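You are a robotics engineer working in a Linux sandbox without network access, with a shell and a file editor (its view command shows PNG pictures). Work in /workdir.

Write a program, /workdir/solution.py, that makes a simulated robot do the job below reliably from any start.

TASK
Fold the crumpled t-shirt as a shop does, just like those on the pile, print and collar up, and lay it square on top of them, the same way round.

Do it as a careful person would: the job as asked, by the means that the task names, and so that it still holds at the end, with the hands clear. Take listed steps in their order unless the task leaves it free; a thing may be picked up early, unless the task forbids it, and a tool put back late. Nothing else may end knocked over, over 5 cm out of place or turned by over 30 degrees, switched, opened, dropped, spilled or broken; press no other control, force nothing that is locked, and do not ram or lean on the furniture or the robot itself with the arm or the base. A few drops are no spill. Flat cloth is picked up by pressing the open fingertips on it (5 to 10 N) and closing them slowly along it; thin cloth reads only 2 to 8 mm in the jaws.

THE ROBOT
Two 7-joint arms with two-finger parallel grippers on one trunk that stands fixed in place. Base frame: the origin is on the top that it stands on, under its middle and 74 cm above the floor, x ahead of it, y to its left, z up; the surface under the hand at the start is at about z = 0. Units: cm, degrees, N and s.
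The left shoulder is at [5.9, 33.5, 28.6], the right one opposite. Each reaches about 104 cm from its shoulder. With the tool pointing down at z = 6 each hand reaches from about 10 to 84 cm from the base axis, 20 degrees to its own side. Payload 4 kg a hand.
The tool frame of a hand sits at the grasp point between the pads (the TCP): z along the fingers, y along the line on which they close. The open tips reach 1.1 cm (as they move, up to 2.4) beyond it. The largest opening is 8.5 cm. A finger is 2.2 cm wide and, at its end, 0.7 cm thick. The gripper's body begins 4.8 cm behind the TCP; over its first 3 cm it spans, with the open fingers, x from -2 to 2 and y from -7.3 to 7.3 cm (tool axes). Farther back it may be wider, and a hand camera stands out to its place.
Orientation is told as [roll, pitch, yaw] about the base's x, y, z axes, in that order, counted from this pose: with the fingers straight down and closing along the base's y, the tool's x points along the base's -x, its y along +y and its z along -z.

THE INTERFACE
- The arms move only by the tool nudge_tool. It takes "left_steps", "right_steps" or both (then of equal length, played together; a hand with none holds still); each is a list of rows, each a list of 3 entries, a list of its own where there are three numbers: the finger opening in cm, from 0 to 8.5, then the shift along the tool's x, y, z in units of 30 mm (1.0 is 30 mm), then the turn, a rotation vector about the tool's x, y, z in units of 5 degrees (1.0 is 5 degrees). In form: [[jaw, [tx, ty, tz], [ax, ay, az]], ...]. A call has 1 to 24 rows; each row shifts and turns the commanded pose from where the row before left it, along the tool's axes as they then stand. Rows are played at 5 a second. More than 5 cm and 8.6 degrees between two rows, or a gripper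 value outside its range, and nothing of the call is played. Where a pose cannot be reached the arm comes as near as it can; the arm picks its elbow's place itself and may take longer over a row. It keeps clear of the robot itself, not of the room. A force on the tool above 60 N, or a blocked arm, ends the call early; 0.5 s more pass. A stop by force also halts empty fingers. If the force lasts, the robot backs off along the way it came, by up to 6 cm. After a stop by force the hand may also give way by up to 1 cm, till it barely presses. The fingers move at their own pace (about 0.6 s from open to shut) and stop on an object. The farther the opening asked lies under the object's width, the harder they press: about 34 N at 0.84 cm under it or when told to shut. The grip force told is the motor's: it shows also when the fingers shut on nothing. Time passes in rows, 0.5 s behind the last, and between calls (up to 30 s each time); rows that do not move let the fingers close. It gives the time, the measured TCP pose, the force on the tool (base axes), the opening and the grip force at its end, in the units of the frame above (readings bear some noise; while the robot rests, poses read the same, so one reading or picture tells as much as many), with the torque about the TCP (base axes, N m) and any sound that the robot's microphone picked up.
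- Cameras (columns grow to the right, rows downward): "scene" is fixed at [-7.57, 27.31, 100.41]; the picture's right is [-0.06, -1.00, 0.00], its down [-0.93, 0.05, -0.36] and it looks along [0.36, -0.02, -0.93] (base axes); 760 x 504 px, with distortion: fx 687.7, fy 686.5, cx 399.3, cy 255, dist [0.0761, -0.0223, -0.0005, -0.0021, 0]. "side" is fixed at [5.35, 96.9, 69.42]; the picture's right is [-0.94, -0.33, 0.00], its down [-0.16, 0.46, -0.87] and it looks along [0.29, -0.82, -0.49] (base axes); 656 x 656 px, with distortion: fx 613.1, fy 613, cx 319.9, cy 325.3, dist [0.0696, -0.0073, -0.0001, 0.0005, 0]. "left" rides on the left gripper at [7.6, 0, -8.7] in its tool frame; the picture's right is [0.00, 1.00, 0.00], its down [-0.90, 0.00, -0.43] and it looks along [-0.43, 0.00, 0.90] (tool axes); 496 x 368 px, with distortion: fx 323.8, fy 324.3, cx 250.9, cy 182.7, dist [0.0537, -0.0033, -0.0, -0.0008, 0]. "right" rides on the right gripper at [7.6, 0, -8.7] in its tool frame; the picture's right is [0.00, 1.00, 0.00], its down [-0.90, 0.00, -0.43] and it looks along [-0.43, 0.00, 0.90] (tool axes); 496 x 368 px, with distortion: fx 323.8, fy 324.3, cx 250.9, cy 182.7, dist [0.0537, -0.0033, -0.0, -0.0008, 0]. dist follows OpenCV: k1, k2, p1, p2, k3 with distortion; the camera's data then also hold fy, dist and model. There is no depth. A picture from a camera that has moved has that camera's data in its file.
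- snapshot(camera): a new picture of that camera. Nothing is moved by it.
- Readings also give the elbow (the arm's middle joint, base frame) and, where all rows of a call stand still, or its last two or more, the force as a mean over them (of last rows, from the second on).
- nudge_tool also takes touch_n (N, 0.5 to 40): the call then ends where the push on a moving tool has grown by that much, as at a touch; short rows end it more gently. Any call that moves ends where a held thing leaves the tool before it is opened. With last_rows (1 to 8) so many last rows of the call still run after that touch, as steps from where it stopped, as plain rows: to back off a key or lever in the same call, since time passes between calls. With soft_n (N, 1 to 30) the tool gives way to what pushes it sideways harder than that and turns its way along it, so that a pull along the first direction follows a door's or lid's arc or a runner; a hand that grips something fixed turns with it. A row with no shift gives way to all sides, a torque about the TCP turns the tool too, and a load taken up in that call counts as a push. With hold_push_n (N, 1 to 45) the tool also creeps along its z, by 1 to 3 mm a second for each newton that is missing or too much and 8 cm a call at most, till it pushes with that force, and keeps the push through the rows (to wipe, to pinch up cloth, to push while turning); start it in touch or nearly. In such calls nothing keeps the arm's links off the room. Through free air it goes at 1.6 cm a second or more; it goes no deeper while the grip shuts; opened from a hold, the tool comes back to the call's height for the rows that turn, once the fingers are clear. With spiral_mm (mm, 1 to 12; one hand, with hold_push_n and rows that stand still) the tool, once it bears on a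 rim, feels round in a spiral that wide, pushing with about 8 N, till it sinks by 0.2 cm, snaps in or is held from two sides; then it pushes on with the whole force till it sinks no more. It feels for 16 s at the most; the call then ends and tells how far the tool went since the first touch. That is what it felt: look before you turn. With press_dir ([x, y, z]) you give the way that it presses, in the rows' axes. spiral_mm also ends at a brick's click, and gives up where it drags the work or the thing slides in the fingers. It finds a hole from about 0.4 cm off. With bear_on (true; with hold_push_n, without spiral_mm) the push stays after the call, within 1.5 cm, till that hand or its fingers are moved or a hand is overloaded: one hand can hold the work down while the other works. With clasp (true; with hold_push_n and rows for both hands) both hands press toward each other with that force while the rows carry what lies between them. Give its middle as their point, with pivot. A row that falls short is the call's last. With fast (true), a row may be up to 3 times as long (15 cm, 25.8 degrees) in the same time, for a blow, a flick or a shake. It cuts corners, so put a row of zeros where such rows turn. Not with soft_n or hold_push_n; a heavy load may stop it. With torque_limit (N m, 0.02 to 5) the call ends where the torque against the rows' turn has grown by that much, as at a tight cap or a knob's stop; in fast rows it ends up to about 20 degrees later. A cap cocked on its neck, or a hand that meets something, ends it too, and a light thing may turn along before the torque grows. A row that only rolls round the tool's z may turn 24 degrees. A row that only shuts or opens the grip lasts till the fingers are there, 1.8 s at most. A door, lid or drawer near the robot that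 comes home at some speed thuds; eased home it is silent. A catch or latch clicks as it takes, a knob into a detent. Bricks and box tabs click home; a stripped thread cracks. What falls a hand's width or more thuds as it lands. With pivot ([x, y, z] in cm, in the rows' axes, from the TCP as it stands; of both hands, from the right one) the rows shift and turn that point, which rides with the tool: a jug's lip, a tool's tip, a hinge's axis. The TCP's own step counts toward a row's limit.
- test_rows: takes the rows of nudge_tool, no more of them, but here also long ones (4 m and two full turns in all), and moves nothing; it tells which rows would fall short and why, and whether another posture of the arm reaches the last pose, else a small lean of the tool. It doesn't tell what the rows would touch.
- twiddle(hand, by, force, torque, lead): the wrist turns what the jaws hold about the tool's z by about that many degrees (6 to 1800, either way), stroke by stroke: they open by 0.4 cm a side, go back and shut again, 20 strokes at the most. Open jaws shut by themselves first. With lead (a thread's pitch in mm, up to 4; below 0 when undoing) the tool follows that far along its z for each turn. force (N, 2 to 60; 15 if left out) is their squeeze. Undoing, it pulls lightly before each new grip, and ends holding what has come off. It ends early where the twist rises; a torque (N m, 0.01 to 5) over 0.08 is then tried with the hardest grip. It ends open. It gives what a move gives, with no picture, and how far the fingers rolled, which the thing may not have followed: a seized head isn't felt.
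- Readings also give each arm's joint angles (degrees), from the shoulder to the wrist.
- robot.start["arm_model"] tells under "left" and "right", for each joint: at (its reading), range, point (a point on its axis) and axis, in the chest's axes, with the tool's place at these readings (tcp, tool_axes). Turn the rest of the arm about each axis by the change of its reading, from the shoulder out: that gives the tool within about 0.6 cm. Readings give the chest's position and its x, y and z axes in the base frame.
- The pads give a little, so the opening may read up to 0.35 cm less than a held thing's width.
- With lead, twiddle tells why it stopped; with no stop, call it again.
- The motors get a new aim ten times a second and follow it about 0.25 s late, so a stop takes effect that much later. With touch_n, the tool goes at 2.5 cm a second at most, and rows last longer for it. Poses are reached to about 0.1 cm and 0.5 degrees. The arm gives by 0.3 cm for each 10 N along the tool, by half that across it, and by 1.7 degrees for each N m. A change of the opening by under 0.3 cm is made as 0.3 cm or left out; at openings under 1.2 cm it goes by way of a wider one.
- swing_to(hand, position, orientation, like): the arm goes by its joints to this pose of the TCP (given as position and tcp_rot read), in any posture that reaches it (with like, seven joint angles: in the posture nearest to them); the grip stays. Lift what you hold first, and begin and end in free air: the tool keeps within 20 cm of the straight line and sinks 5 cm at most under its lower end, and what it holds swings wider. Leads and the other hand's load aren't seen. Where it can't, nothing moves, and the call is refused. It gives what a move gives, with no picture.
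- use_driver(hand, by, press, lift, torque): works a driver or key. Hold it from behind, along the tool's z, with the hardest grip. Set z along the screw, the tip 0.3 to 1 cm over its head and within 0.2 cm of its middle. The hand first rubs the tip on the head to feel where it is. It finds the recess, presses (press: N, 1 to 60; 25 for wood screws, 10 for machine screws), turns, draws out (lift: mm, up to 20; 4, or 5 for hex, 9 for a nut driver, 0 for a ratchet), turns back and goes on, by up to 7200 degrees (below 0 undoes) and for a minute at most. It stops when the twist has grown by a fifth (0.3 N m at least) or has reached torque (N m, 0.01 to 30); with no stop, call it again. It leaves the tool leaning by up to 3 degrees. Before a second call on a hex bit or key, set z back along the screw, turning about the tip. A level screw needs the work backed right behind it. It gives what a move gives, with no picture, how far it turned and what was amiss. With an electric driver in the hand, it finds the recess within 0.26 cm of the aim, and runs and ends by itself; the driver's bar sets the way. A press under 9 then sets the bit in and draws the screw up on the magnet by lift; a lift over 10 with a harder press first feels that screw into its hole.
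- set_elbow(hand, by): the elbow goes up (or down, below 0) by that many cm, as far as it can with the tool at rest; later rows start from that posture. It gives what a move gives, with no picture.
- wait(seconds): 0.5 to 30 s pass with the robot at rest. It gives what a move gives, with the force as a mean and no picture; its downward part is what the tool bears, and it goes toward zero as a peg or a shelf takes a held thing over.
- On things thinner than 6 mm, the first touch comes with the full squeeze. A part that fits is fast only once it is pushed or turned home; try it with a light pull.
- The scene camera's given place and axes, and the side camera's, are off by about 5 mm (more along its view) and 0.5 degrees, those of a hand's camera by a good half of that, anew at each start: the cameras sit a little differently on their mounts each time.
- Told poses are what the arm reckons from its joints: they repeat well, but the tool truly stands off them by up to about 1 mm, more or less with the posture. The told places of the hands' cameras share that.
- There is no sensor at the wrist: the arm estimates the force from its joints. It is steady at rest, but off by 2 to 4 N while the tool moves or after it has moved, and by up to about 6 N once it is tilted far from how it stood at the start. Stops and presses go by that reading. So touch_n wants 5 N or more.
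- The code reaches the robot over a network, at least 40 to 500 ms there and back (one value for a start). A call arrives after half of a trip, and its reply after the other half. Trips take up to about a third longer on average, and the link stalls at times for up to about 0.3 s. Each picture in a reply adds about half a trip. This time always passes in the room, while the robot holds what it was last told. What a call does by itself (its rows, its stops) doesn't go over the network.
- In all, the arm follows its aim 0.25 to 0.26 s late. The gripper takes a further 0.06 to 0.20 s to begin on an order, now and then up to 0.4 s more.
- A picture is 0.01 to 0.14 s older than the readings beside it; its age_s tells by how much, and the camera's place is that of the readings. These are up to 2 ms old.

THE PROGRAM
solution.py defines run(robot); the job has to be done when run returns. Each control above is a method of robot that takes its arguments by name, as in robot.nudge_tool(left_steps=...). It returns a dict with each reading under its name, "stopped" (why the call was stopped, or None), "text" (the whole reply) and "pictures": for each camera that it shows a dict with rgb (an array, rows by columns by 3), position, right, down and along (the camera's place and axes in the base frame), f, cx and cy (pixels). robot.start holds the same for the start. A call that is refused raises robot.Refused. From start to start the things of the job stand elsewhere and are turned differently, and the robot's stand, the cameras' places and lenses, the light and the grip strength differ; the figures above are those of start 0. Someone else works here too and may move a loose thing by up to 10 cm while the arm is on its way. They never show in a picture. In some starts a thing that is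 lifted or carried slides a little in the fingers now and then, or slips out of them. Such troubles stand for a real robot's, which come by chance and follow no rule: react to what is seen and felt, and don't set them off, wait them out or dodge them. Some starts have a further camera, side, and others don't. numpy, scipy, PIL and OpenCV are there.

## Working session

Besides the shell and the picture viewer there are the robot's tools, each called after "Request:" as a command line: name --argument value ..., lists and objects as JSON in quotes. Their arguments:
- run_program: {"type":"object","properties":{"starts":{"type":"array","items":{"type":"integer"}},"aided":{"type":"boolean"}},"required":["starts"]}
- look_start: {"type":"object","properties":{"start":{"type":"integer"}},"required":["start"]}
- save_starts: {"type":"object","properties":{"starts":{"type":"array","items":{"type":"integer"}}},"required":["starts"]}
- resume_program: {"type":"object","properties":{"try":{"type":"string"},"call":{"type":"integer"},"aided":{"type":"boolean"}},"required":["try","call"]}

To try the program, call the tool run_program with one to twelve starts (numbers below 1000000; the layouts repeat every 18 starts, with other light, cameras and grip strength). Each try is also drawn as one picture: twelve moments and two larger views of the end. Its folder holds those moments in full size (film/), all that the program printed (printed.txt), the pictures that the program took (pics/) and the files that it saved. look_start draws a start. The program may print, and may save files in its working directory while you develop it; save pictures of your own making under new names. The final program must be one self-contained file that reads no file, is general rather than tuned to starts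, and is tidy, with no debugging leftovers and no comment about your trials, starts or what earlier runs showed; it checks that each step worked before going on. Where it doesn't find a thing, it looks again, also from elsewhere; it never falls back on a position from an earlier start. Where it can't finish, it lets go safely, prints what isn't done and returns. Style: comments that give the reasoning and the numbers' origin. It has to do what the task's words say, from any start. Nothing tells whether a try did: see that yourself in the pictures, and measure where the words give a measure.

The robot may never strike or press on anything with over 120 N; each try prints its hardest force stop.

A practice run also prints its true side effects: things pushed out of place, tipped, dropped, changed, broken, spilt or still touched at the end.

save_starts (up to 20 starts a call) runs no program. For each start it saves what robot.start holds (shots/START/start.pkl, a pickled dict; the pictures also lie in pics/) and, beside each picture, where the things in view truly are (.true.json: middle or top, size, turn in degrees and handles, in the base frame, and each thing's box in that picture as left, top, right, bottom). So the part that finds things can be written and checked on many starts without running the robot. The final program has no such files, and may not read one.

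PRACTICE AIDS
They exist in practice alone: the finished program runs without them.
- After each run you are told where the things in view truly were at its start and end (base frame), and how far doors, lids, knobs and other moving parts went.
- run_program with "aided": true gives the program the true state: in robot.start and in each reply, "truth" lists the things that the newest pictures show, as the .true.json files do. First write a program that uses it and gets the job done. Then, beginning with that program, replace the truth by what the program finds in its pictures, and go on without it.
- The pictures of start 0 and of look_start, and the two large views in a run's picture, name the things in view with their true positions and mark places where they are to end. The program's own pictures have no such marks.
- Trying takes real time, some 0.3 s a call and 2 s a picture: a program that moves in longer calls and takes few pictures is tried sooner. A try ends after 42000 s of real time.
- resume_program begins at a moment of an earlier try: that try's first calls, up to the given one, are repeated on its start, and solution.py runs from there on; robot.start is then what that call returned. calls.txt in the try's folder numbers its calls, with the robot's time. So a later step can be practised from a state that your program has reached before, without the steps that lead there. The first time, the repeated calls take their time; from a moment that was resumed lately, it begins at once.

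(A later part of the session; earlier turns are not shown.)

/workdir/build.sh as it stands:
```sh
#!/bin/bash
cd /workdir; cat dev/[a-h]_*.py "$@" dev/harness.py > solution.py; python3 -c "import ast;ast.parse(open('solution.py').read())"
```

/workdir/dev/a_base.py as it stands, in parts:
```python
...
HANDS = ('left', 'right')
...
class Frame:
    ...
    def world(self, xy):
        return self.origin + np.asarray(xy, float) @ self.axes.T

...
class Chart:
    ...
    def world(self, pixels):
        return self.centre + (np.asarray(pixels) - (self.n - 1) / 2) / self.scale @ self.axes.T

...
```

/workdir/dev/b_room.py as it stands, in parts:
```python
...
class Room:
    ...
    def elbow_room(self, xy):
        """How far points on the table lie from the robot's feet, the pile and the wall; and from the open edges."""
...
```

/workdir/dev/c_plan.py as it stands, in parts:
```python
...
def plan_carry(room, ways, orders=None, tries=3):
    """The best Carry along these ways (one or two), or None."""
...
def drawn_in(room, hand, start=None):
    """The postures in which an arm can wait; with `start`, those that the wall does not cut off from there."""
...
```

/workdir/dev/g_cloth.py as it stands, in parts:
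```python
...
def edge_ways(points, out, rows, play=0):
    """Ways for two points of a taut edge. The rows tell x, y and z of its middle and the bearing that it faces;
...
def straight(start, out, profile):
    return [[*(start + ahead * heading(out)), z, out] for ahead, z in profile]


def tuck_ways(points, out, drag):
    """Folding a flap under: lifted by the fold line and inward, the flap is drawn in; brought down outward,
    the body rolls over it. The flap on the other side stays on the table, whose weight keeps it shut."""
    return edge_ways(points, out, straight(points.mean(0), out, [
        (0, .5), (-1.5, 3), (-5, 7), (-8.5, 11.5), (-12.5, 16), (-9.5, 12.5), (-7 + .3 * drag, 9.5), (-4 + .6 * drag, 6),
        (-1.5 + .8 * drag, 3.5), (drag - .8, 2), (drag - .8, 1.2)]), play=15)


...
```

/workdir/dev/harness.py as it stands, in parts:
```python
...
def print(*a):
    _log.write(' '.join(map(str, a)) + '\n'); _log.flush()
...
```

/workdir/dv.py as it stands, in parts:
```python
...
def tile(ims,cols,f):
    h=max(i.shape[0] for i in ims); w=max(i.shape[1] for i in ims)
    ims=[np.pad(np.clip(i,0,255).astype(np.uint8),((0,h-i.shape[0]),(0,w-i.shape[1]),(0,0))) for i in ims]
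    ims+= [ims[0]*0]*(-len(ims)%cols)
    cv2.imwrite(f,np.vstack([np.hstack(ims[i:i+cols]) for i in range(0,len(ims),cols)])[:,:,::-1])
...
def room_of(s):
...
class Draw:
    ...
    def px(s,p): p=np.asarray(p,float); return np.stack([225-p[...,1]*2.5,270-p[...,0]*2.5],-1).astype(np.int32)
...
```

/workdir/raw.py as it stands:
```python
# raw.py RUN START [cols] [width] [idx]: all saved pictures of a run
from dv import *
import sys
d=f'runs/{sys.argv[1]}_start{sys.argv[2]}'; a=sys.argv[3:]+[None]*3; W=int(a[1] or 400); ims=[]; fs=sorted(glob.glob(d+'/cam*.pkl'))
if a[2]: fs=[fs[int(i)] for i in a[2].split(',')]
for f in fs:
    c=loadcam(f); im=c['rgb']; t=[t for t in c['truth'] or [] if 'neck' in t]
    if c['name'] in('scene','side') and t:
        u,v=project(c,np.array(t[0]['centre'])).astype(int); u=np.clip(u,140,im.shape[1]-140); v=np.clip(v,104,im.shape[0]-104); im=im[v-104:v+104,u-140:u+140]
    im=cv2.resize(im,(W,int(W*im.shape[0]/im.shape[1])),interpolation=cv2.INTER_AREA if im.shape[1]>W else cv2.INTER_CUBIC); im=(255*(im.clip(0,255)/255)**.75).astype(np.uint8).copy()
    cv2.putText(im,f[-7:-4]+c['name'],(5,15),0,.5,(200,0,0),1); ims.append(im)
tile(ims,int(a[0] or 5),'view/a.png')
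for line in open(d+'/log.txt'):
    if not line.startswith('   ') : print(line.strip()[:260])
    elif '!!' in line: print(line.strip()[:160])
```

Request:
resume_program --try "016_start17" --call 75 --aided true

```text
start 17: the program ran to its end; ended at 333 s after 47 calls; force stops 0; side effects: none; picture: runs/020_start17/film.png
truly, at the start (base frame, cm): teal t-shirt middle [15.7, 9.0, 2.6], its own corners (two of the hem, then the upper outer ends) [[17.4, 8.0, 0.1], [15.0, 14.3, 0.1], [13.5, 18.2, 0.5], [21.0, 0.6, 0.1]], the middle of its top edge [17.6, 20.3, 0.1], 24% lying open; folded teal t-shirt middle [25.5, -15.4, 5.2], turned -65.0 degrees; folded teal t-shirt middle [25.4, -15.9, 3.1], turned -64.0 degrees; folded teal t-shirt middle [26.2, -16.1, 1.0], turned -67.0 degrees
truly, at the end (base frame, cm): teal t-shirt middle [22.4, -14.0, 7.4], its own corners (two of the hem, then the upper outer ends) [[26.5, -5.0, 6.4], [18.2, -5.1, 0.2], [23.0, -26.5, 4.2], [26.1, -13.0, 6.3]], the middle of its top edge [33.6, -11.5, 6.4], 31% lying open; folded teal t-shirt middle [25.6, -15.4, 5.2], turned -65.0 degrees; folded teal t-shirt middle [25.4, -15.9, 3.1], turned -64.0 degrees; folded teal t-shirt middle [26.2, -16.1, 1.0], turned -67.0 degrees
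```

```bash
cd /workdir && grep -v "^   " runs/020_start17/log.txt | cut -c1-330; grep "own" runs/020_start17/log.txt; python3 raw.py 020 17 4 420
```

```text
SEE 0 area 782 blue 37 [0.54, [[24.9, 2.4, 0.2], [37.3, 1.2, 0.2], [35.4, 33.5, 0.1], [40.6, 33.0, 0.6]], [41.8, 40.4, 0.2], 3.2]
SHAPE [[9.5, 9.5, 9.6, 9.6, 9.5, 9.4, 9.5, 9.5, 9.5, 9.6, 9.8, 9.9, 9.8], [9.5, 9.6, 9.6, 9.6, 8.9, 8.9, 9.0, 9.3, 9.6, 9.7, 9.6, 9.9, 9.7]] [[-1.4, 0.1, -1.2, -0.2, -1.6], [-42.5, -42.5, -42.3, -41.5, -41.1]]
  own [[-5.9, -41.8], [6.4, -39.8], [-3.6, -9.0], [1.5, -8.2]] top 3.2
PLAN ['right', 'left'] 3.3869272254018363 0.11385219564540883
True
SEE 1 area 405 blue 39 [0.29, [[31.0, 24.2, 0.1], [43.4, 23.3, 0.1], [35.7, 23.5, 1.2], [37.0, 23.2, 2.4]], [38.0, 27.9, 0.2], 3.5]
print (array([34.89314167, 17.85485167]), 78, 4.4611897468566895)
SHAPE [[10.8, 11.2, 10.7, 10.1, 9.9, 9.8, 4.9, 0.0, 0.0, 0.0, 0.0, 0.0, 0.0], [11.9, 11.7, 11.3, 10.6, 10.0, 9.7, 9.0, 0.0, 0.0, 0.0, 0.0, 0.0, 0.0]] [[-1.2, -0.5, -1.3, -0.4, -1.4], [-19.8, -20.0, -20.5, -20.9, -21.0]]
  own [[-5.1, -6.8], [7.2, -5.1], [-0.4, -6.5], [0.9, -6.5]] top 3.5
PLAN ['right', 'left'] 2.393349465535813 1.0646813769188999 [[[-15.0, -13.0], [-27.0, 9.0]], [[15.0, 13.0], [9.0, -9.0]]]
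True [0.32, 0.96]
END corners [[-10.1, 8.2], [-10.8, -9.3], [10.2, -8.0], [8.9, 8.0]] own [[-9.0, 5.3], [-12.4, -2.3], [9.0, -7.0], [-1.9, 1.6]] top 11.0 [([25.6, -15.4, 5.2], -65.0), ([25.4, -15.9, 3.1], -64.0), ([26.2, -16.1, 1.0], -67.0)]
  own [[-5.9, -41.8], [6.4, -39.8], [-3.6, -9.0], [1.5, -8.2]] top 3.2
  own [[-5.1, -6.8], [7.2, -5.1], [-0.4, -6.5], [0.9, -6.5]] top 3.5
END corners [[-10.1, 8.2], [-10.8, -9.3], [10.2, -8.0], [8.9, 8.0]] own [[-9.0, 5.3], [-12.4, -2.3], [9.0, -7.0], [-1.9, 1.6]] top 11.0 [([25.6, -15.4, 5.2], -65.0), ([25.4, -15.9, 3.1], -64.0), ([26.2, -16.1, 1.0], -67.0)]
SEE 0 area 782 blue 37 [0.54, [[24.9, 2.4, 0.2], [37.3, 1.2, 0.2], [35.4, 33.5, 0.1], [40.6, 33.0, 0.6]], [41.8, 40.4, 0.2], 3.2]
SHAPE [[9.5, 9.5, 9.6, 9.6, 9.5, 9.4, 9.5, 9.5, 9.5, 9.6, 9.8, 9.9, 9.8], [9.5, 9.6, 9.6, 9.6, 8.9, 8.9, 9.0, 9.3, 9.6, 9.7, 9.6, 9.9, 9.7]] [[-1.4, 0.1, -1.2, -0.2, -1.6], [-42.5, -42.5, -42.3, -41.5, -41.1]]
own [[-5.9, -41.8], [6.4, -39.8], [-3.6, -9.0], [1.5, -8.2]] top 3.2
PLAN ['right', 'left'] 3.3869272254018363 0.11385219564540883
True
SEE 1 area 405 blue 39 [0.29, [[31.0, 24.2, 0.1], [43.4, 23.3, 0.1], [35.7, 23.5, 1.2], [37.0, 23.2, 2.4]], [38.0, 27.9, 0.2], 3.5]
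print (array([34.89314167, 17.85485167]), 78, 4.4611897468566895)
SHAPE [[10.8, 11.2, 10.7, 10.1, 9.9, 9.8, 4.9, 0.0, 0.0, 0.0, 0.0, 0.0, 0.0], [11.9, 11.7, 11.3, 10.6, 10.0, 9.7, 9.0, 0.0, 0.0, 0.0, 0.0, 0.0, 0.0]] [[-1.2, -0.5, -1.3, -0.4, -1.4], [-19.8, -20.0, -20.5, -20.9, -21.0]]
own [[-5.1, -6.8], [7.2, -5.1], [-0.4, -6.5], [0.9, -6.5]] top 3.5
PLAN ['right', 'left'] 2.393349465535813 1.0646813769188999 [[[-15.0, -13.0], [-27.0, 9.0]], [[15.0, 13.0], [9.0, -9.0]]]
True [0.32, 0.96]
END corners [[-10.1, 8.2], [-10.8, -9.3], [10.2, -8.0], [8.9, 8.0]] own [[-9.0, 5.3], [-12.4, -2.3], [9.0, -7.0], [-1.9, 1.6]] top 11.0 [([25.6, -15.4, 5.2], -65.0), ([25.4, -15.9, 3.1], -64.0), ([26.2, -16.1, 1.0], -67.0)]
```

View /workdir/view/a.png

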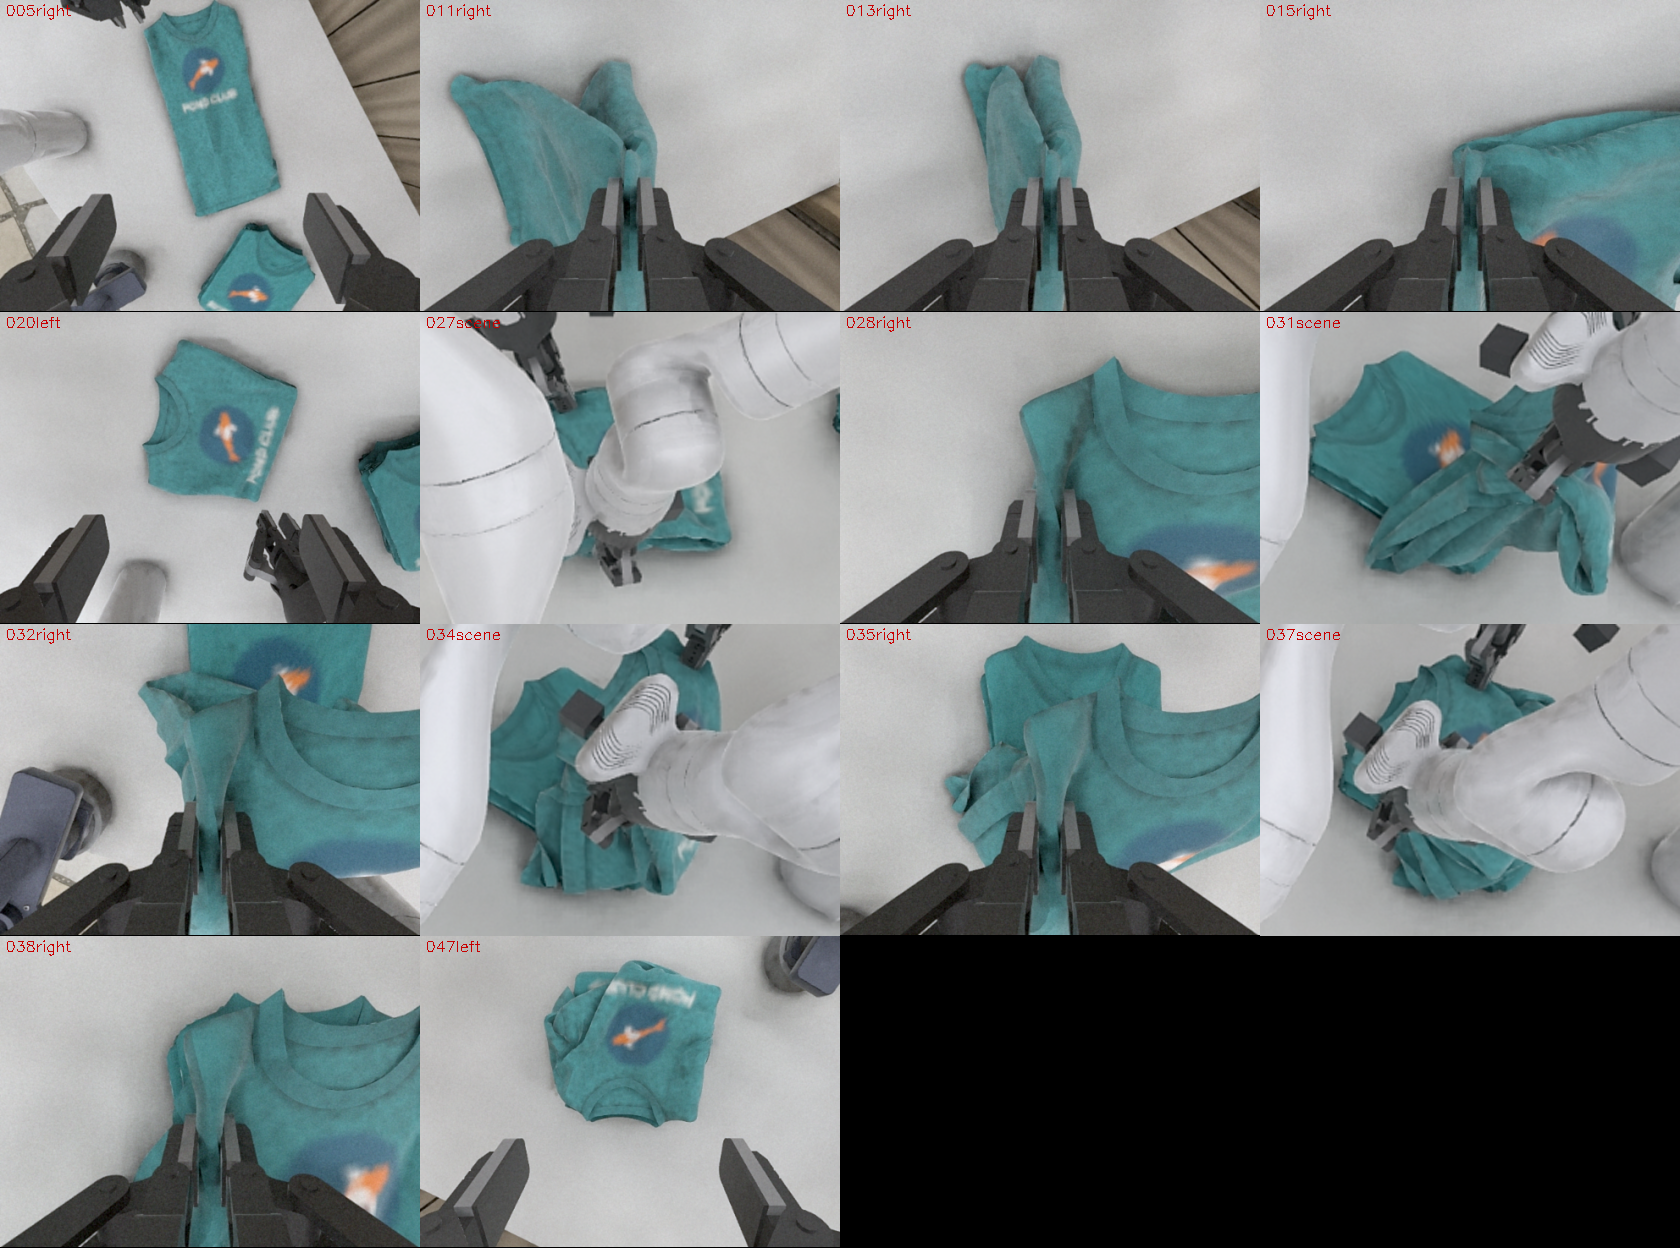

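```bash
cd /workdir; cat t_tow.py; cat dry.py; cat fake.py; cat mkres.py
```

```text
# which strip poses can be towed to the pile directly?
from dv import *
import sys
def note(*a): pass
for s in map(int,sys.argv[1:]):
    room,_=room_of(s); room.waiting={h:drawn_in(room,h) for h in HANDS}; room.ease=E=Ease(room); pile=room.pile; t0=time.time()
    rows=[[*pile.world((0,y)),z,pile.collar+180] for y,z in [(14.45,.7),(14.45,13)]+[(y,6.2+z) for y,z in Tow.CLIMB]]
    out=[]
    for hands in itertools.permutations(HANDS):
        ways=edge_ways(pile.world([(-6.8,14.45),(6.8,14.45)]),pile.collar+180,rows[1:])
        best=[]
        for a in (90,-90):
          for b in (90,-90):
            c=Carry(room,[Track(h,w,np.full(len(w.tips),pile.collar+y),np.zeros(2)) for h,w,y in zip(hands,[Way(np.vstack([w.tips[:1],w.tips]),0,0,0,np.vstack([w.wish[:1],w.wish])) for w in ways],(a,b))])
            for t in c.tracks: t.leans[0]=t.leans[1]
            best.append((round(float(c.least_slack()),1),a,b,[t.leans[[1,-1]].astype(int).tolist() for t in c.tracks]))
        out.append((hands[0],max(best)))
    print(s,'%.1fs'%(time.time()-t0),max(out,key=lambda o:o[1][0]))
"""dry run of solution.py on a kinematic stand-in with an ideal shirt: dry.py starts..."""
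import sys,os,pickle,time,numpy as np,cv2
sys.path.insert(0,'/workdir')
from fake import Fake
import dv
def dry(i,face_up=True,mirror=1):
    G={}; exec(open('/workdir/solution.py').read(),G)
    src,t=dv.room_of(i); P=G['PATTERN']; T2=G['turn2']; H=G['heading']; Fr=G['Frame']
    S=dict(poly=np.array(t['centre'][:2])+np.array([H(a)*(11+2*np.cos(np.radians(4*a))) for a in range(0,360,10)]),up=False,frame=None,whole=False,draw=[])
    def survey(arms):
        arms.room.__dict__.update({k:v for k,v in src.__dict__.items() if k not in('chart','pile','waiting','ease')})
        arms.room.pile=G['Pile'](src.pile.centre-2.25*H(src.pile.collar),src.pile.collar,6.2); return np.array(t['centre'][:2])
    G['survey']=survey; G['Room'].add=lambda s,c:None; G['Room'].fit=lambda s:None; G['note_pile']=lambda r,c:True
    def init(s,room,cams,near,z=.5):
        s.chart=ch=G['Chart'](near,62,4); s.mask=ch.fill(S['poly']); s.known=s.mask|True; s.rgb=np.zeros((ch.n,ch.n,3),np.float32)
        s.blue=G['shrink'](s.mask,30)&S['up']; s.area=s.mask.sum()/16; s.points=ch.cells()[s.mask]; s.cut_off=[]; s.centre=s.points.mean(0)
        s.outline=ch.world(max(cv2.findContours(s.mask.astype(np.uint8),cv2.RETR_EXTERNAL,cv2.CHAIN_APPROX_NONE)[0],key=len)[:,0])
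        s.print=(S['frame'].world(G['DISC']),S['frame'].collar,4.7) if S['up'] and S['whole'] else None
    G['Sighting'].__init__=init
    def show(title,carry):
        d=dv.Draw(src,title); d.poly(S['poly'],(0,160,0)); d.carry(carry); S['draw'].append(d); return d
    perform=G['Lay'].perform
    def lay(s,arms,*a,**k):
        d=show(f'{i} {type(s).__name__} {s.cost:.1f}',s.carry)
        r=perform(s,arms,*a,**k); A=T2(s.toward-90)
        if not s.two: S['poly']=s.end+np.array([(0,2),(8,-10),(9,-25),(0,-43),(-8,-25),(-6,-10)])@A.T
        elif s.splay:
            a,b=np.array([24.2,-10]),np.array([-15.8,-41.2]); part=np.array([a,(13.5,-2.8),(5.2,1),(0,0),(-5.2,1),(-13.5,-2.8),(-24.2,-10),(-19,-18),(-15.8,-16.6),b])
            ends=[t.tips[-1,:2] for t in s.carry.tracks]; u=G['unit'](ends[0]-ends[1]); e=G['unit'](a-b); n=np.array([-e[1],e[0]])
            S['poly']=s.end+((part-(a+b)/2)@e)[:,None]*u-((part-(a+b)/2)@n)[:,None]*H(s.toward); S['up']=face_up
        else:
            S['frame']=s.frame(s.end,s.toward); S['local']=L=P.copy(); S['up']^=bool(s.flip); S['whole']=True
            if s.known: L[:,0]=s.side*np.minimum(s.side*L[:,0],9)
            S['poly']=S['frame'].world(L)
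        d.poly(S['poly'],(0,0,0)); return r
    G['Lay'].perform=lay
    co=G['carry_out']
    def carry_out(arms,carry,*a,**k):
        show(f'{i} carry {carry.strain:.1f}',carry)
        r=co(arms,carry,*a,**k); L=S['local']; L[:,0]=np.clip(L[:,0],-9,9); S['poly']=S['frame'].world(L); return r
    G['carry_out']=carry_out
    r=Fake(i,G); r.st['stopped']=None; t0=time.time(); G['run'](r)
    print('==',i,'%.0f s'%(time.time()-t0)); os.system("grep -v '^   [ #]\\|^SEE\\|^FOLD\\|^held\\|^span\\|^agree\\|^VARI\\|^  File\\|^Traceb' log.txt | cut -c1-170")
    ims=[cv2.resize(d.im,(300,300),interpolation=cv2.INTER_AREA) for d in S['draw']]; pickle.dump(ims,open('draw.pkl','wb'))
    return G,S
if __name__=='__main__':
    os.chdir('/workdir')
    if sys.argv[1]=='view':
        rows=[pickle.load(open(f'/tmp/fk{i}/draw.pkl','rb'))[:7] for i in sys.argv[2:]]; n=max(map(len,rows))
        dv.tile([im for r in rows for im in r+[r[0]*0]*(n-len(r))],n,'view/a.png'); sys.exit()
    for i in map(int,sys.argv[1:]):
        os.chdir('/workdir'); os.makedirs(f'/tmp/fk{i}',exist_ok=True); dv.room_of(i); os.chdir(f'/tmp/fk{i}'); dry(i); sys.stdout.flush()
"""kinematic stand-in for quick offline checks of the planning code"""
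import pickle,json,numpy as np,glob,sys,os
class Fake:
    class Refused(Exception): pass
    def __init__(s,i,G):
        s.G=G; s.start=pickle.load(open(f'/workdir/shots/{i}/start.pkl','rb')); s.st=dict(s.start)
        T={}
        for f in sorted(glob.glob(f'/workdir/shots/{i}/pics/*.true.json')):
            for t in json.load(open(f))['things']: T[tuple(t['centre'])]=t
        s.start['truth']=list(T.values()); s.st['text']=''
    def _set(s,h,p,R,q):
        s.st=dict(s.st); s.st[h+'_position']=np.round(p,2).tolist(); s.st[h+'_tcp_rot']=s.G['told_angles'](R).round(1).tolist(); s.st[h+'_joint angles']=list(q)
    def swing_to(s,hand,position,orientation,like):
        s._set(hand,position,s.G['tool'](orientation[2],orientation[1],orientation[0]),like); return s.st
    def nudge_tool(s,**kw):
        G=s.G
        for h in('left','right'):
            if h+'_steps' in kw:
                r=s.st[h+'_tcp_rot']; p=np.array(s.st[h+'_position']); R=G['tool'](r[2],r[1],r[0])
                for j,t,a in kw[h+'_steps']:
                    p=p+R@np.array(t)*3; R=R@G['Rotation'].from_rotvec(np.array(a)*5,degrees=True).as_matrix()
                s._set(h,p,R,G['inverse'](h,p,R)); s.st[h+'_finger_gap']=max(j,.4)
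        return s.st
    def wait(s,seconds): return s.st
    def snapshot(s,camera):
        cam=dict(s.start['pictures'][camera]); cam['rgb']=cam['rgb']*0+1
        if camera in('left','right'):
            r=s.st[camera+'_tcp_rot']; R=s.G['tool'](r[2],r[1],r[0]); cam.update(position=s.st[camera+'_position']+R@s.G['LENS'],right=R[:,1],down=R@(-.902,0,-.431),along=R@(-.431,0,.902))
        return {'pictures':{camera:cam}}
if __name__=='__main__':
    os.makedirs('/tmp/fk',exist_ok=True); os.chdir('/tmp/fk')
    for i in map(int,sys.argv[1:]):
        G={}; exec(open('/workdir/solution.py').read(),G); G['run'](Fake(i,G)); print('==',i); os.system("grep -v '^        ' log.txt | cut -c1-150")
from dv import *
import sys
run,s=sys.argv[1],int(sys.argv[2]); room=Room()
for c in list(startcams(s).values())+[loadcam(f) for f in sorted(glob.glob(f'runs/{run}_start{s}/cam*.pkl'))]: room.add(c); room.fit()
t=max([t for t in truth_of(s) if 'folded' in t['name']],key=lambda t:t['centre'][2])
D={k:getattr(room,k) for k in('angle','axes','lo','hi','corners','sides','back','walls')}
open('dev/r_state.py','w').write('''

from numpy import array
ROOM=%r
def note(*a): print(*a)
_n = [0]
def tr(arms): return [t for t in arms.robot.truth or [] if 'neck' in t]
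def look(arms, points, z=0.5, **options):
    shirt = see_shirt(arms, points, z, **options); t = tr(arms)
    print('SEE', _n[0], 'area %%.0f blue %%.0f' %% (shirt.area, shirt.blue.sum() / 16), t and [t[0][k] for k in ('lies_open', 'own_corners', 'neck', 'top_z')]); _n[0] += 1
    return shirt
def resumed(robot):
    Room.add=lambda s,c:None; Room.fit=lambda s:None
    room=Room(); room.__dict__.update(ROOM); room.pile=Pile(np.array(%r)-2.25*heading(%r),%r,6.2)
    pics={h:robot.snapshot(camera=h)['pictures'][h] for h in HANDS}
    robot.start=dict(robot.start,pictures=pics); arms=Arms(robot,room)
    arms.state=robot.wait(seconds=0.5); arms.jaw={h:min(8.5,round(arms.gap(h),1)) if arms.gap(h)>1.2 else 0 for h in HANDS}
    room.ease=Ease(room)
    return room,arms
'''%(D,t['centre'][:2],t['yaw']+90,t['yaw']+90))
```

```bash
cd /workdir && cat dv.py && cat > t_k.py <<'E'
# reach for side folds made on the pile
from dv import *
import sys
def note(*a): pass
def raised(ways,z):
    for w in ways: w.tips[:,2]+=z
    return ways
for s in map(int,sys.argv[1:]):
    room,_=room_of(s); room.waiting={h:drawn_in(room,h) for h in HANDS}; pile=room.pile; t0=time.time(); out=[]
    for side in (1,-1):   # side of the second fold
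        pts=pile.world([(side*6.5,5),(side*6.5,-8.8)]); o=pile.collar-90*side
        c=plan_carry(room,raised(tuck_ways(pts,o,2.5),6.2),tries=6)
        # the lay's end, played backward
        prof=[(0,.5),(-2,3),(-7,8),(-15,15),(-26,27),(-28,31)]
        p2=pile.world([(-side*10.5,5),(-side*10.5,-8.8)])
        w=raised(edge_ways(p2,o+180,straight(p2.mean(0),o+180,prof),play=15),6.2)
        for x in w: x.wish=x.wish[::-1]
        d=plan_carry(room,w,tries=6)
        f=lambda c: c and '%s strain %.1f slack %.1f'%(c.hands[0][0],c.strain,c.slack)
        free=np.min(room.elbow_room(pile.world([(side*x,y) for x in (14,19) for y in (8,0,-8)])),1).round()
        out.append('side %2d: tuck %s | lay %s | free %s'%(side,f(c),f(d),free))
    print(s,pile.centre.round(),round(pile.collar),'   '.join(out),flush=True)
E
./build.sh; export OMP_NUM_THREADS=1; (python3 t_k.py 0 1 2 3 4 5 6 7 8 > /tmp/k1.txt &  python3 t_k.py 9 10 11 12 13 14 15 16 17 > /tmp/k2.txt; wait); cat /tmp/k1.txt /tmp/k2.txt
```

```text
import glob,pickle
for _f in sorted(glob.glob('/workdir/dev/[a-h]_*.py')): exec(open(_f).read())
def loadcam(f):
    c=pickle.load(open(f,'rb')); h,w=c['rgb'].shape[:2]
    c['hidden']=np.unpackbits(c['hidden'])[:h*w].reshape(h,w)>0; c['rgb']=c['rgb'].astype(np.float32); return c
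def startcams(i):
    d=pickle.load(open(f'/workdir/shots/{i}/start.pkl','rb')); J={h:d[h+'_joint angles'] for h in HANDS}
    return {c:dict(p,rgb=balanced(p['rgb']),hidden=hidden_by_robot(p,c,J)) for c,p in d['pictures'].items()}
def tile(ims,cols,f):
    h=max(i.shape[0] for i in ims); w=max(i.shape[1] for i in ims)
    ims=[np.pad(np.clip(i,0,255).astype(np.uint8),((0,h-i.shape[0]),(0,w-i.shape[1]),(0,0))) for i in ims]
    ims+= [ims[0]*0]*(-len(ims)%cols)
    cv2.imwrite(f,np.vstack([np.hstack(ims[i:i+cols]) for i in range(0,len(ims),cols)])[:,:,::-1])
import json,time
def truth_of(s):
    T={}
    for f in sorted(glob.glob(f'/workdir/shots/{s}/pics/*.true.json')):
        for t in json.load(open(f))['things']: T[tuple(t['centre'])]=t
    return list(T.values())
def room_of(s):
    import os
    f=f'/tmp/room{s}.pkl'
    room=Room()
    if os.path.exists(f): room.__dict__.update(pickle.load(open(f,'rb')))
    else:
        for c in list(startcams(s).values())+[loadcam(f) for f in sorted(glob.glob(f'/workdir/runs/007_start{s}/cam*.pkl'))]: room.add(c); room.fit()
        pickle.dump({k:v for k,v in room.__dict__.items() if k not in('chart','waiting')},open(f,'wb'))
    T=truth_of(s); P=[t for t in T if 'folded' in t['name']]
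    t=max(P,key=lambda t:t['centre'][2]) if P else dict(centre=[.9,52.1],yaw=74)
    room.pile=Pile(np.array(t['centre'][:2])-2.25*heading(t['yaw']+90),t['yaw']+90,6.2)
    return room,[t for t in T if 'neck' in t][0]
class Draw:
    def __init__(s,room,title=''):
        s.im=np.full((450,450,3),255,np.uint8); s.poly(room.corners,(150,150,150)); s.poly(room.pile.box(0),(0,150,150))
        s.line([room.pile.centre,room.pile.centre+11*heading(room.pile.collar)],(0,150,150))
        for p in((6,33),(6,-33),(0,0)): cv2.circle(s.im,tuple(s.px(p)),12,(0,0,0),1)
        n,o=room.sides[room.back]; t=np.array([-n[1],n[0]]); s.line([n*(o+2)-t*90,n*(o+2)+t*90],(150,80,0))
        cv2.putText(s.im,title,(3,14),0,.45,(0,0,0),1)
    def px(s,p): p=np.asarray(p,float); return np.stack([225-p[...,1]*2.5,270-p[...,0]*2.5],-1).astype(np.int32)
    def poly(s,p,c): cv2.polylines(s.im,[s.px(np.asarray(p)[:,:2])],True,c,1)
    def line(s,p,c): cv2.polylines(s.im,[s.px(np.asarray(p)[:,:2])],False,c,1)
    def carry(s,c):
        for t in c.tracks:
            col=(255,0,0) if t.hand=='left' else (0,0,255); s.line(t.tips,col); cv2.circle(s.im,tuple(s.px(t.tips[0,:2])),3,col,-1)
0 [ 20. -14.] -18 side  1: tuck r strain 4.6 slack 1.0 | lay l strain 4.2 slack 0.4 | free [-2. 10.]   side -1: tuck l strain 0.9 slack 1.1 | lay r strain 16.9 slack 0.2 | free [ 4. 24.]
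1 [ 36. -45.] 11 side  1: tuck None | lay None | free [4. 2.]   side -1: tuck None | lay None | free [ 4. 20.]
2 [ 16. -53.] -3 side  1: tuck None | lay None | free [ 4. 14.]   side -1: tuck None | lay None | free [-2. 15.]
3 [ 29. -36.] 34 side  1: tuck None | lay None | free [ 4. 10.]   side -1: tuck None | lay None | free [ 4. 17.]
4 [ 18. -52.] -15 side  1: tuck None | lay None | free [4. 9.]   side -1: tuck None | lay None | free [ 3. 24.]
5 [ 28. -26.] -8 side  1: tuck None | lay r strain 7.0 slack 0.2 | free [4. 8.]   side -1: tuck r strain 1.9 slack 0.5 | lay None | free [ 4. 24.]
6 [ 28. -33.] 20 side  1: tuck None | lay None | free [ 4. 22.]   side -1: tuck None | lay None | free [ 4. 18.]
7 [ 28. -14.] -34 side  1: tuck r strain 1.9 slack 1.0 | lay r strain 2.9 slack 1.8 | free [ 4. 16.]   side -1: tuck r strain 1.0 slack 2.5 | lay r strain 3.7 slack 1.5 | free [ 4. 18.]
8 [ 41. -28.] 75 side  1: tuck l strain 2.4 slack 2.3 | lay l strain 8.2 slack 0.8 | free [ 4. 18.]   side -1: tuck l strain 1.9 slack 0.9 | lay l strain 4.5 slack 1.5 | free [ 4. 19.]
9 [ 27. -42.] 14 side  1: tuck None | lay None | free [ 4. 10.]   side -1: tuck None | lay None | free [ 4. 20.]
10 [ 36. -43.] 64 side  1: tuck l strain 8.9 slack 1.0 | lay l strain 10.7 slack 1.0 | free [ 4. 17.]   side -1: tuck l strain 2.8 slack 1.4 | lay l strain 11.3 slack 1.2 | free [4. 7.]
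11 [ 52. -43.] 68 side  1: tuck None | lay None | free [4. 8.]   side -1: tuck l strain 4.1 slack 1.0 | lay None | free [ 4. 17.]
12 [ 26. -39.] 9 side  1: tuck None | lay None | free [4. 6.]   side -1: tuck None | lay None | free [ 4. 21.]
13 [ 38. -44.] 56 side  1: tuck None | lay l strain 12.9 slack 0.8 | free [ 4. 16.]   side -1: tuck l strain 3.4 slack 0.8 | lay None | free [ 4. 10.]
14 [ 1. 52.] 164 side  1: tuck None | lay None | free [4. 9.]   side -1: tuck None | lay None | free [-2. 26.]
15 [ 16. -60.] -18 side  1: tuck None | lay None | free [4. 7.]   side -1: tuck None | lay None | free [ 4. 18.]
16 [ 38. -35.] 78 side  1: tuck l strain 3.6 slack 1.0 | lay l strain 7.9 slack 1.4 | free [ 4. 14.]   side -1: tuck l strain 1.9 slack 1.3 | lay l strain 5.6 slack 1.4 | free [ 4. 15.]
17 [ 26. -15.] 25 side  1: tuck None | lay r strain 4.3 slack 1.2 | free [ 4. 18.]   side -1: tuck r strain 1.6 slack 1.3 | lay None | free [ 4. 16.]
```

```bash
cd /workdir; cat > t_all.py <<'E'
from dv import *
ims=[]
for s in range(18):
    room,t=room_of(s); d=Draw(room,str(s)); cv2.circle(d.im,tuple(d.px(np.array(t['centre'][:2]))),27,(0,160,0),1); ims.append(cv2.resize(d.im,(330,330),interpolation=cv2.INTER_AREA))
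tile(ims,6,'view/a.png')
E
python3 t_all.py; ls runs/014_start17 runs/015_start17 | head -60; cat raw.py
```

```text
runs/014_start17:
calls.txt
cam006.pkl
cam014.pkl
cam015.pkl
cam017.pkl
cam018.pkl
cam020.pkl
cam021.pkl
cam023.pkl
cam024.pkl
cam029.pkl
film
film.png
log.txt
pics
printed.txt
solution.py

runs/015_start17:
calls.txt
cam009.pkl
cam016.pkl
cam017.pkl
cam019.pkl
cam020.pkl
cam022.pkl
cam023.pkl
cam025.pkl
cam026.pkl
cam035.pkl
film
film.png
log.txt
pics
printed.txt
solution.py
# raw.py RUN START [cols] [width] [idx]: all saved pictures of a run
from dv import *
import sys
d=f'runs/{sys.argv[1]}_start{sys.argv[2]}'; a=sys.argv[3:]+[None]*3; W=int(a[1] or 400); ims=[]; fs=sorted(glob.glob(d+'/cam*.pkl'))
if a[2]: fs=[fs[int(i)] for i in a[2].split(',')]
for f in fs:
    c=loadcam(f); im=c['rgb']; t=[t for t in c['truth'] or [] if 'neck' in t]
    if c['name'] in('scene','side') and t:
        u,v=project(c,np.array(t[0]['centre'])).astype(int); u=np.clip(u,140,im.shape[1]-140); v=np.clip(v,104,im.shape[0]-104); im=im[v-104:v+104,u-140:u+140]
    im=cv2.resize(im,(W,int(W*im.shape[0]/im.shape[1])),interpolation=cv2.INTER_AREA if im.shape[1]>W else cv2.INTER_CUBIC); im=(255*(im.clip(0,255)/255)**.75).astype(np.uint8).copy()
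    cv2.putText(im,f[-7:-4]+c['name'],(5,15),0,.5,(200,0,0),1); ims.append(im)
tile(ims,int(a[0] or 5),'view/a.png')
for line in open(d+'/log.txt'):
    if not line.startswith('   ') : print(line.strip()[:260])
    elif '!!' in line: print(line.strip()[:160])
```

View /workdir/view/a.png

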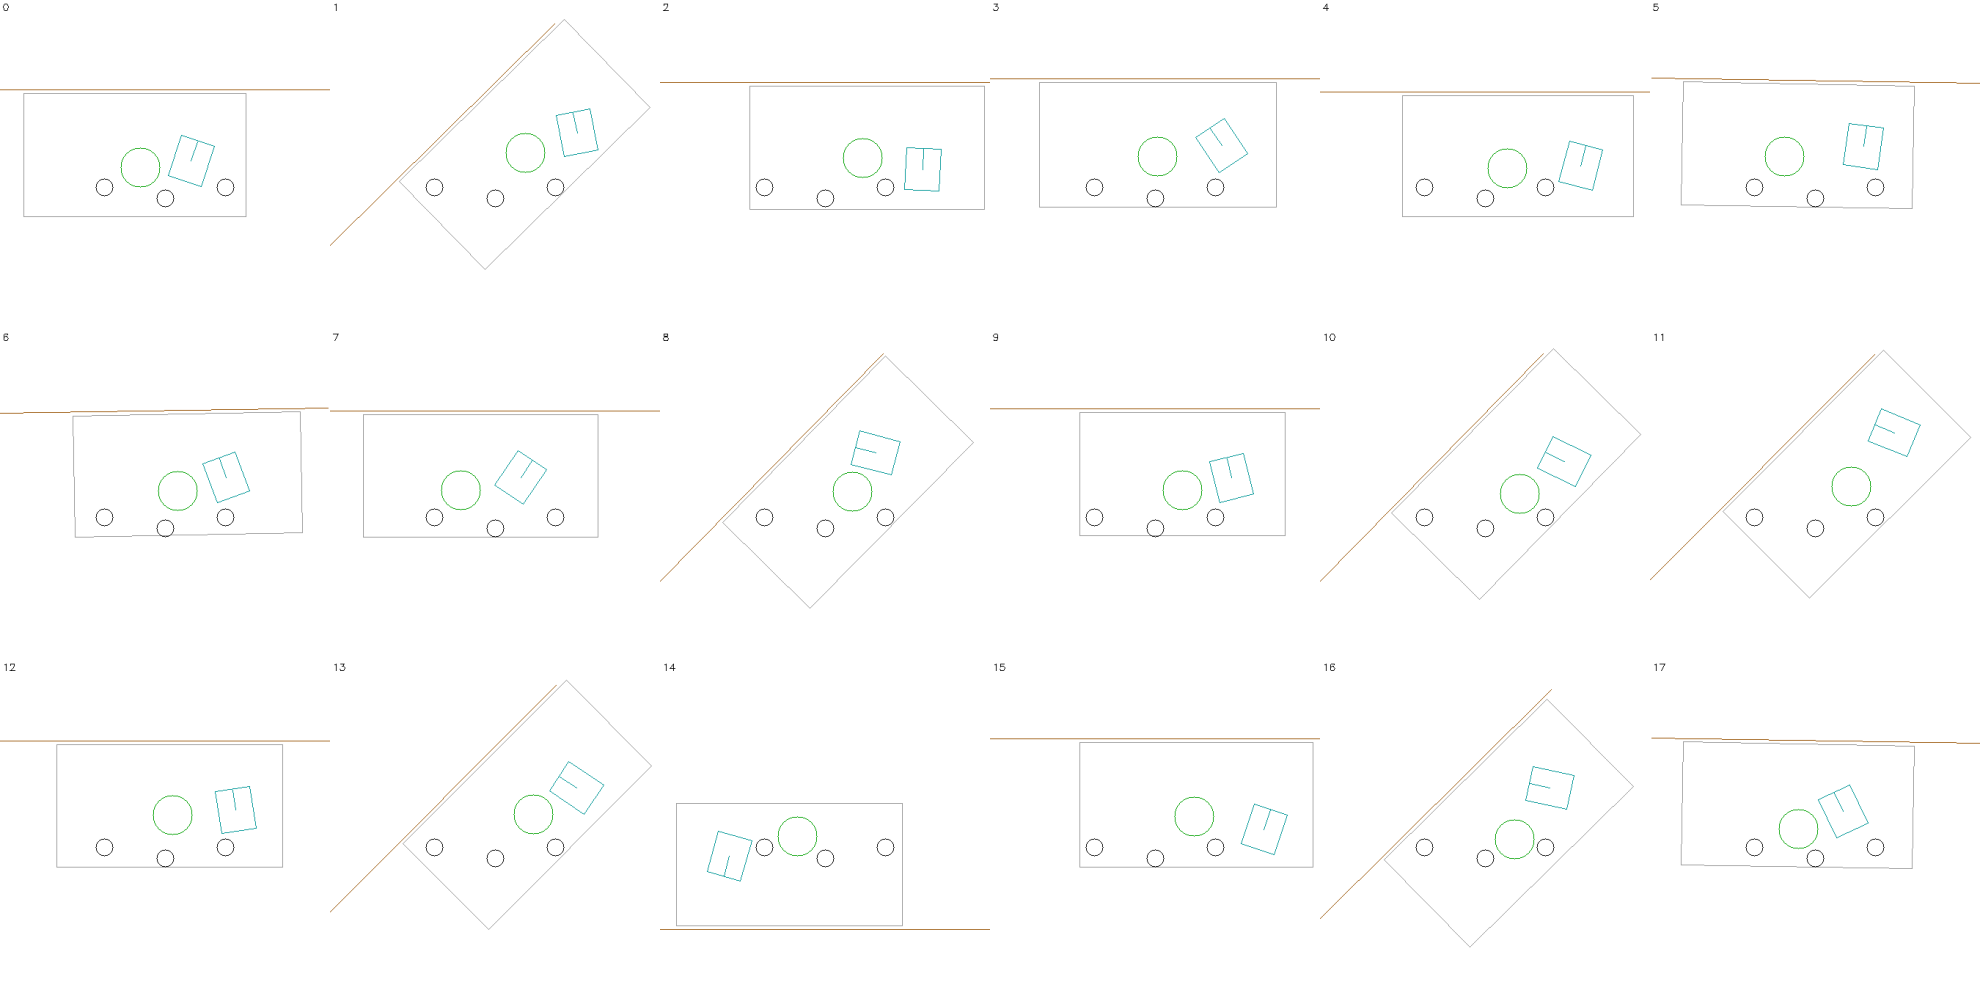

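```bash
cd /workdir && python3 raw.py 014 17 5 340; cat dev/y1.py | cut -c1-200; tail -60 runs/014_start17/solution.py | head -22 | cut -c1-220
```

```text
SEE 0 area 460 blue 0 [0.32, [[27.8, 35.4, 0.1], [40.8, 33.1, 0.1], [33.8, 30.1, 1.2], [32.9, 30.7, 0.6]], [34.8, 23.7, 0.2], 3.9]
STRIP collar -106.2 width 21.2 length 23.6 taper 2.2 [32.9 24. ]
PLAN ['left'] strain 1.3 slack 1.0 [[0.0, -0.0], [0.0, 0.0], [8.0, 0.0], [8.0, 0.0], [8.0, 0.0], [8.0, 0.0], [8.0, -8.0], [8.0, -8.0], [8.0, -8.0], [8.0, -8.0], [0.0, -8.0], [-8.0, -8.0], [-16.0, -8.0], [-16.0, -8.0], [-16.0, -8.0], [-16.0, -8.0], [-16.0, -8.0
pinch True [0.4]
SEE end [{'centre': [22.8, -18.5, 7.9], 'corners': [[28.8, -4.8, 8.2], [10.4, -19.4, 9.0], [16.6, -29.6, 6.9], [34.6, -21.0, 6.7]], 'top_z': 10.8, 'neck': [29.2, -8.6, 8.5]}, {'centre': [22.9, -15.4, 5.2], 'size': [18.9, 22.9, 2.1], 'yaw': -60.0}]
SEE
def tuck_ways(points, out, profile, lean, level=0., taut=0.2, play=15):
    profile = np.array(profile, float); n = heading(out); k = len(profile)
    wish = np.interp(np.arange(k), (k - 6, k - 2), (0, lean))[:, None] * n
    return [Way(np.c_[p + profile[:, :1] * n + (np.arange(k) > 0)[:, None] * taut * unit(p - np.mean(points, 0)), profile[:, 1] + level * (np.arange(k) > 0)], 0, out, play, wish) for p in points]
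def peek(arms):
    arms.picture('scene')
def tuck(arms, carry, out, stops=(), opening=3.5):
    print('PLAN', carry.hands, 'strain %.1f slack %.1f' % (carry.strain, carry.slack), [t.leans[[0, -1]].round().tolist() for t in carry.tracks])
    print('pinch', pinch(arms, carry, opening))
    cuts = [1, *stops, None]
    for a, b in zip(cuts, cuts[1:]):
        arms.must_play(carry.paths(a, b), stride=3)
        for h in carry.hands: arms.picture(h)
    let_go(arms, carry.hands, 1.5 * heading(out), 2.2)
def run(robot):
    room, arms = resumed(robot)
    fit = Fit(look(arms, patch(np.array([35., 26.]), 27)))
    for side, drag in ((1, 4), (-1, 2)):
        out = fit.collar - 90 * side
        profile = [(0, .5), (-1.5, 3), (-5, 7), (-9, 12), (-13.5, 17), (-10, 13), (-7 + drag * .3, 9.5), (-4 + drag * .6, 6), (-1.5 + drag * .8, 3.5), (drag - .8, 2), (drag - .8, 1.2)]
        carry = plan_carry(room, tuck_ways(fit.world([(side * 9.4, -3.8), (side * 9.4, -38.3)]), out, profile, 25))
        tuck(arms, carry, out, (5, 8))
        fit.neck = fit.neck + drag * heading(out)
        fit = Fit(look(arms, outline_points(fit), 1.), fit); strip_report(fit)
        z = low + (pile.top + 5 - low) * min(1, 2.2 * a / t2)
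        rows.append([*(pivot1 + (arm - 0.25 * (z - low)) * heading(course + a)), z, out + t1 + a])
    n3 = len(rows)
    end = pile.world((0, -pile.size[1] / 2 + 0.5)); last = np.array(rows[-1])
    for f, z in ((.33, 5), (.66, 4), (1, 2.8), (1, 2)): rows.append([*(last[:2] + f * (end - last[:2])), pile.top + z, last[3]])
    return np.array(rows), (n1, n2, n3)
def run(robot):
    room, arms = resumed(robot)
    strip = Strip(look(arms, patch(np.array([35., 35.]), 15), 1.5, heights=(36, 42)), -106)
    out = strip.collar + 180
    rows, stops = tow_keys(strip.world((0, 1 - strip.length + 1.7)), out, room.pile)
    wish = np.interp(np.arange(len(rows)), (0, 2), (0, 20))[:, None] * heading(rows[:, 3]).T
    carry = plan_carry(room, [Way(rows[:, :3], rows[:, 3] - out, out, 0, wish)], tries=6)
    print('PLAN', carry.hands, 'strain %.1f slack %.1f' % (carry.strain, carry.slack), carry.tracks[0].leans.round().tolist())
    print('pinch', pinch(arms, carry, 4.5), [arms.gap(h) for h in carry.hands])
    cuts = [1, *stops, None]
    for a, b in zip(cuts, cuts[1:]):
        arms.must_play(carry.paths(a, b), stride=2.5)
        arms.picture(carry.hands[0]); arms.picture('scene')
    let_go(arms, carry.hands, 1.5 * heading(room.pile.collar + 180), 2.2)
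    final(arms); print('SEE')
```

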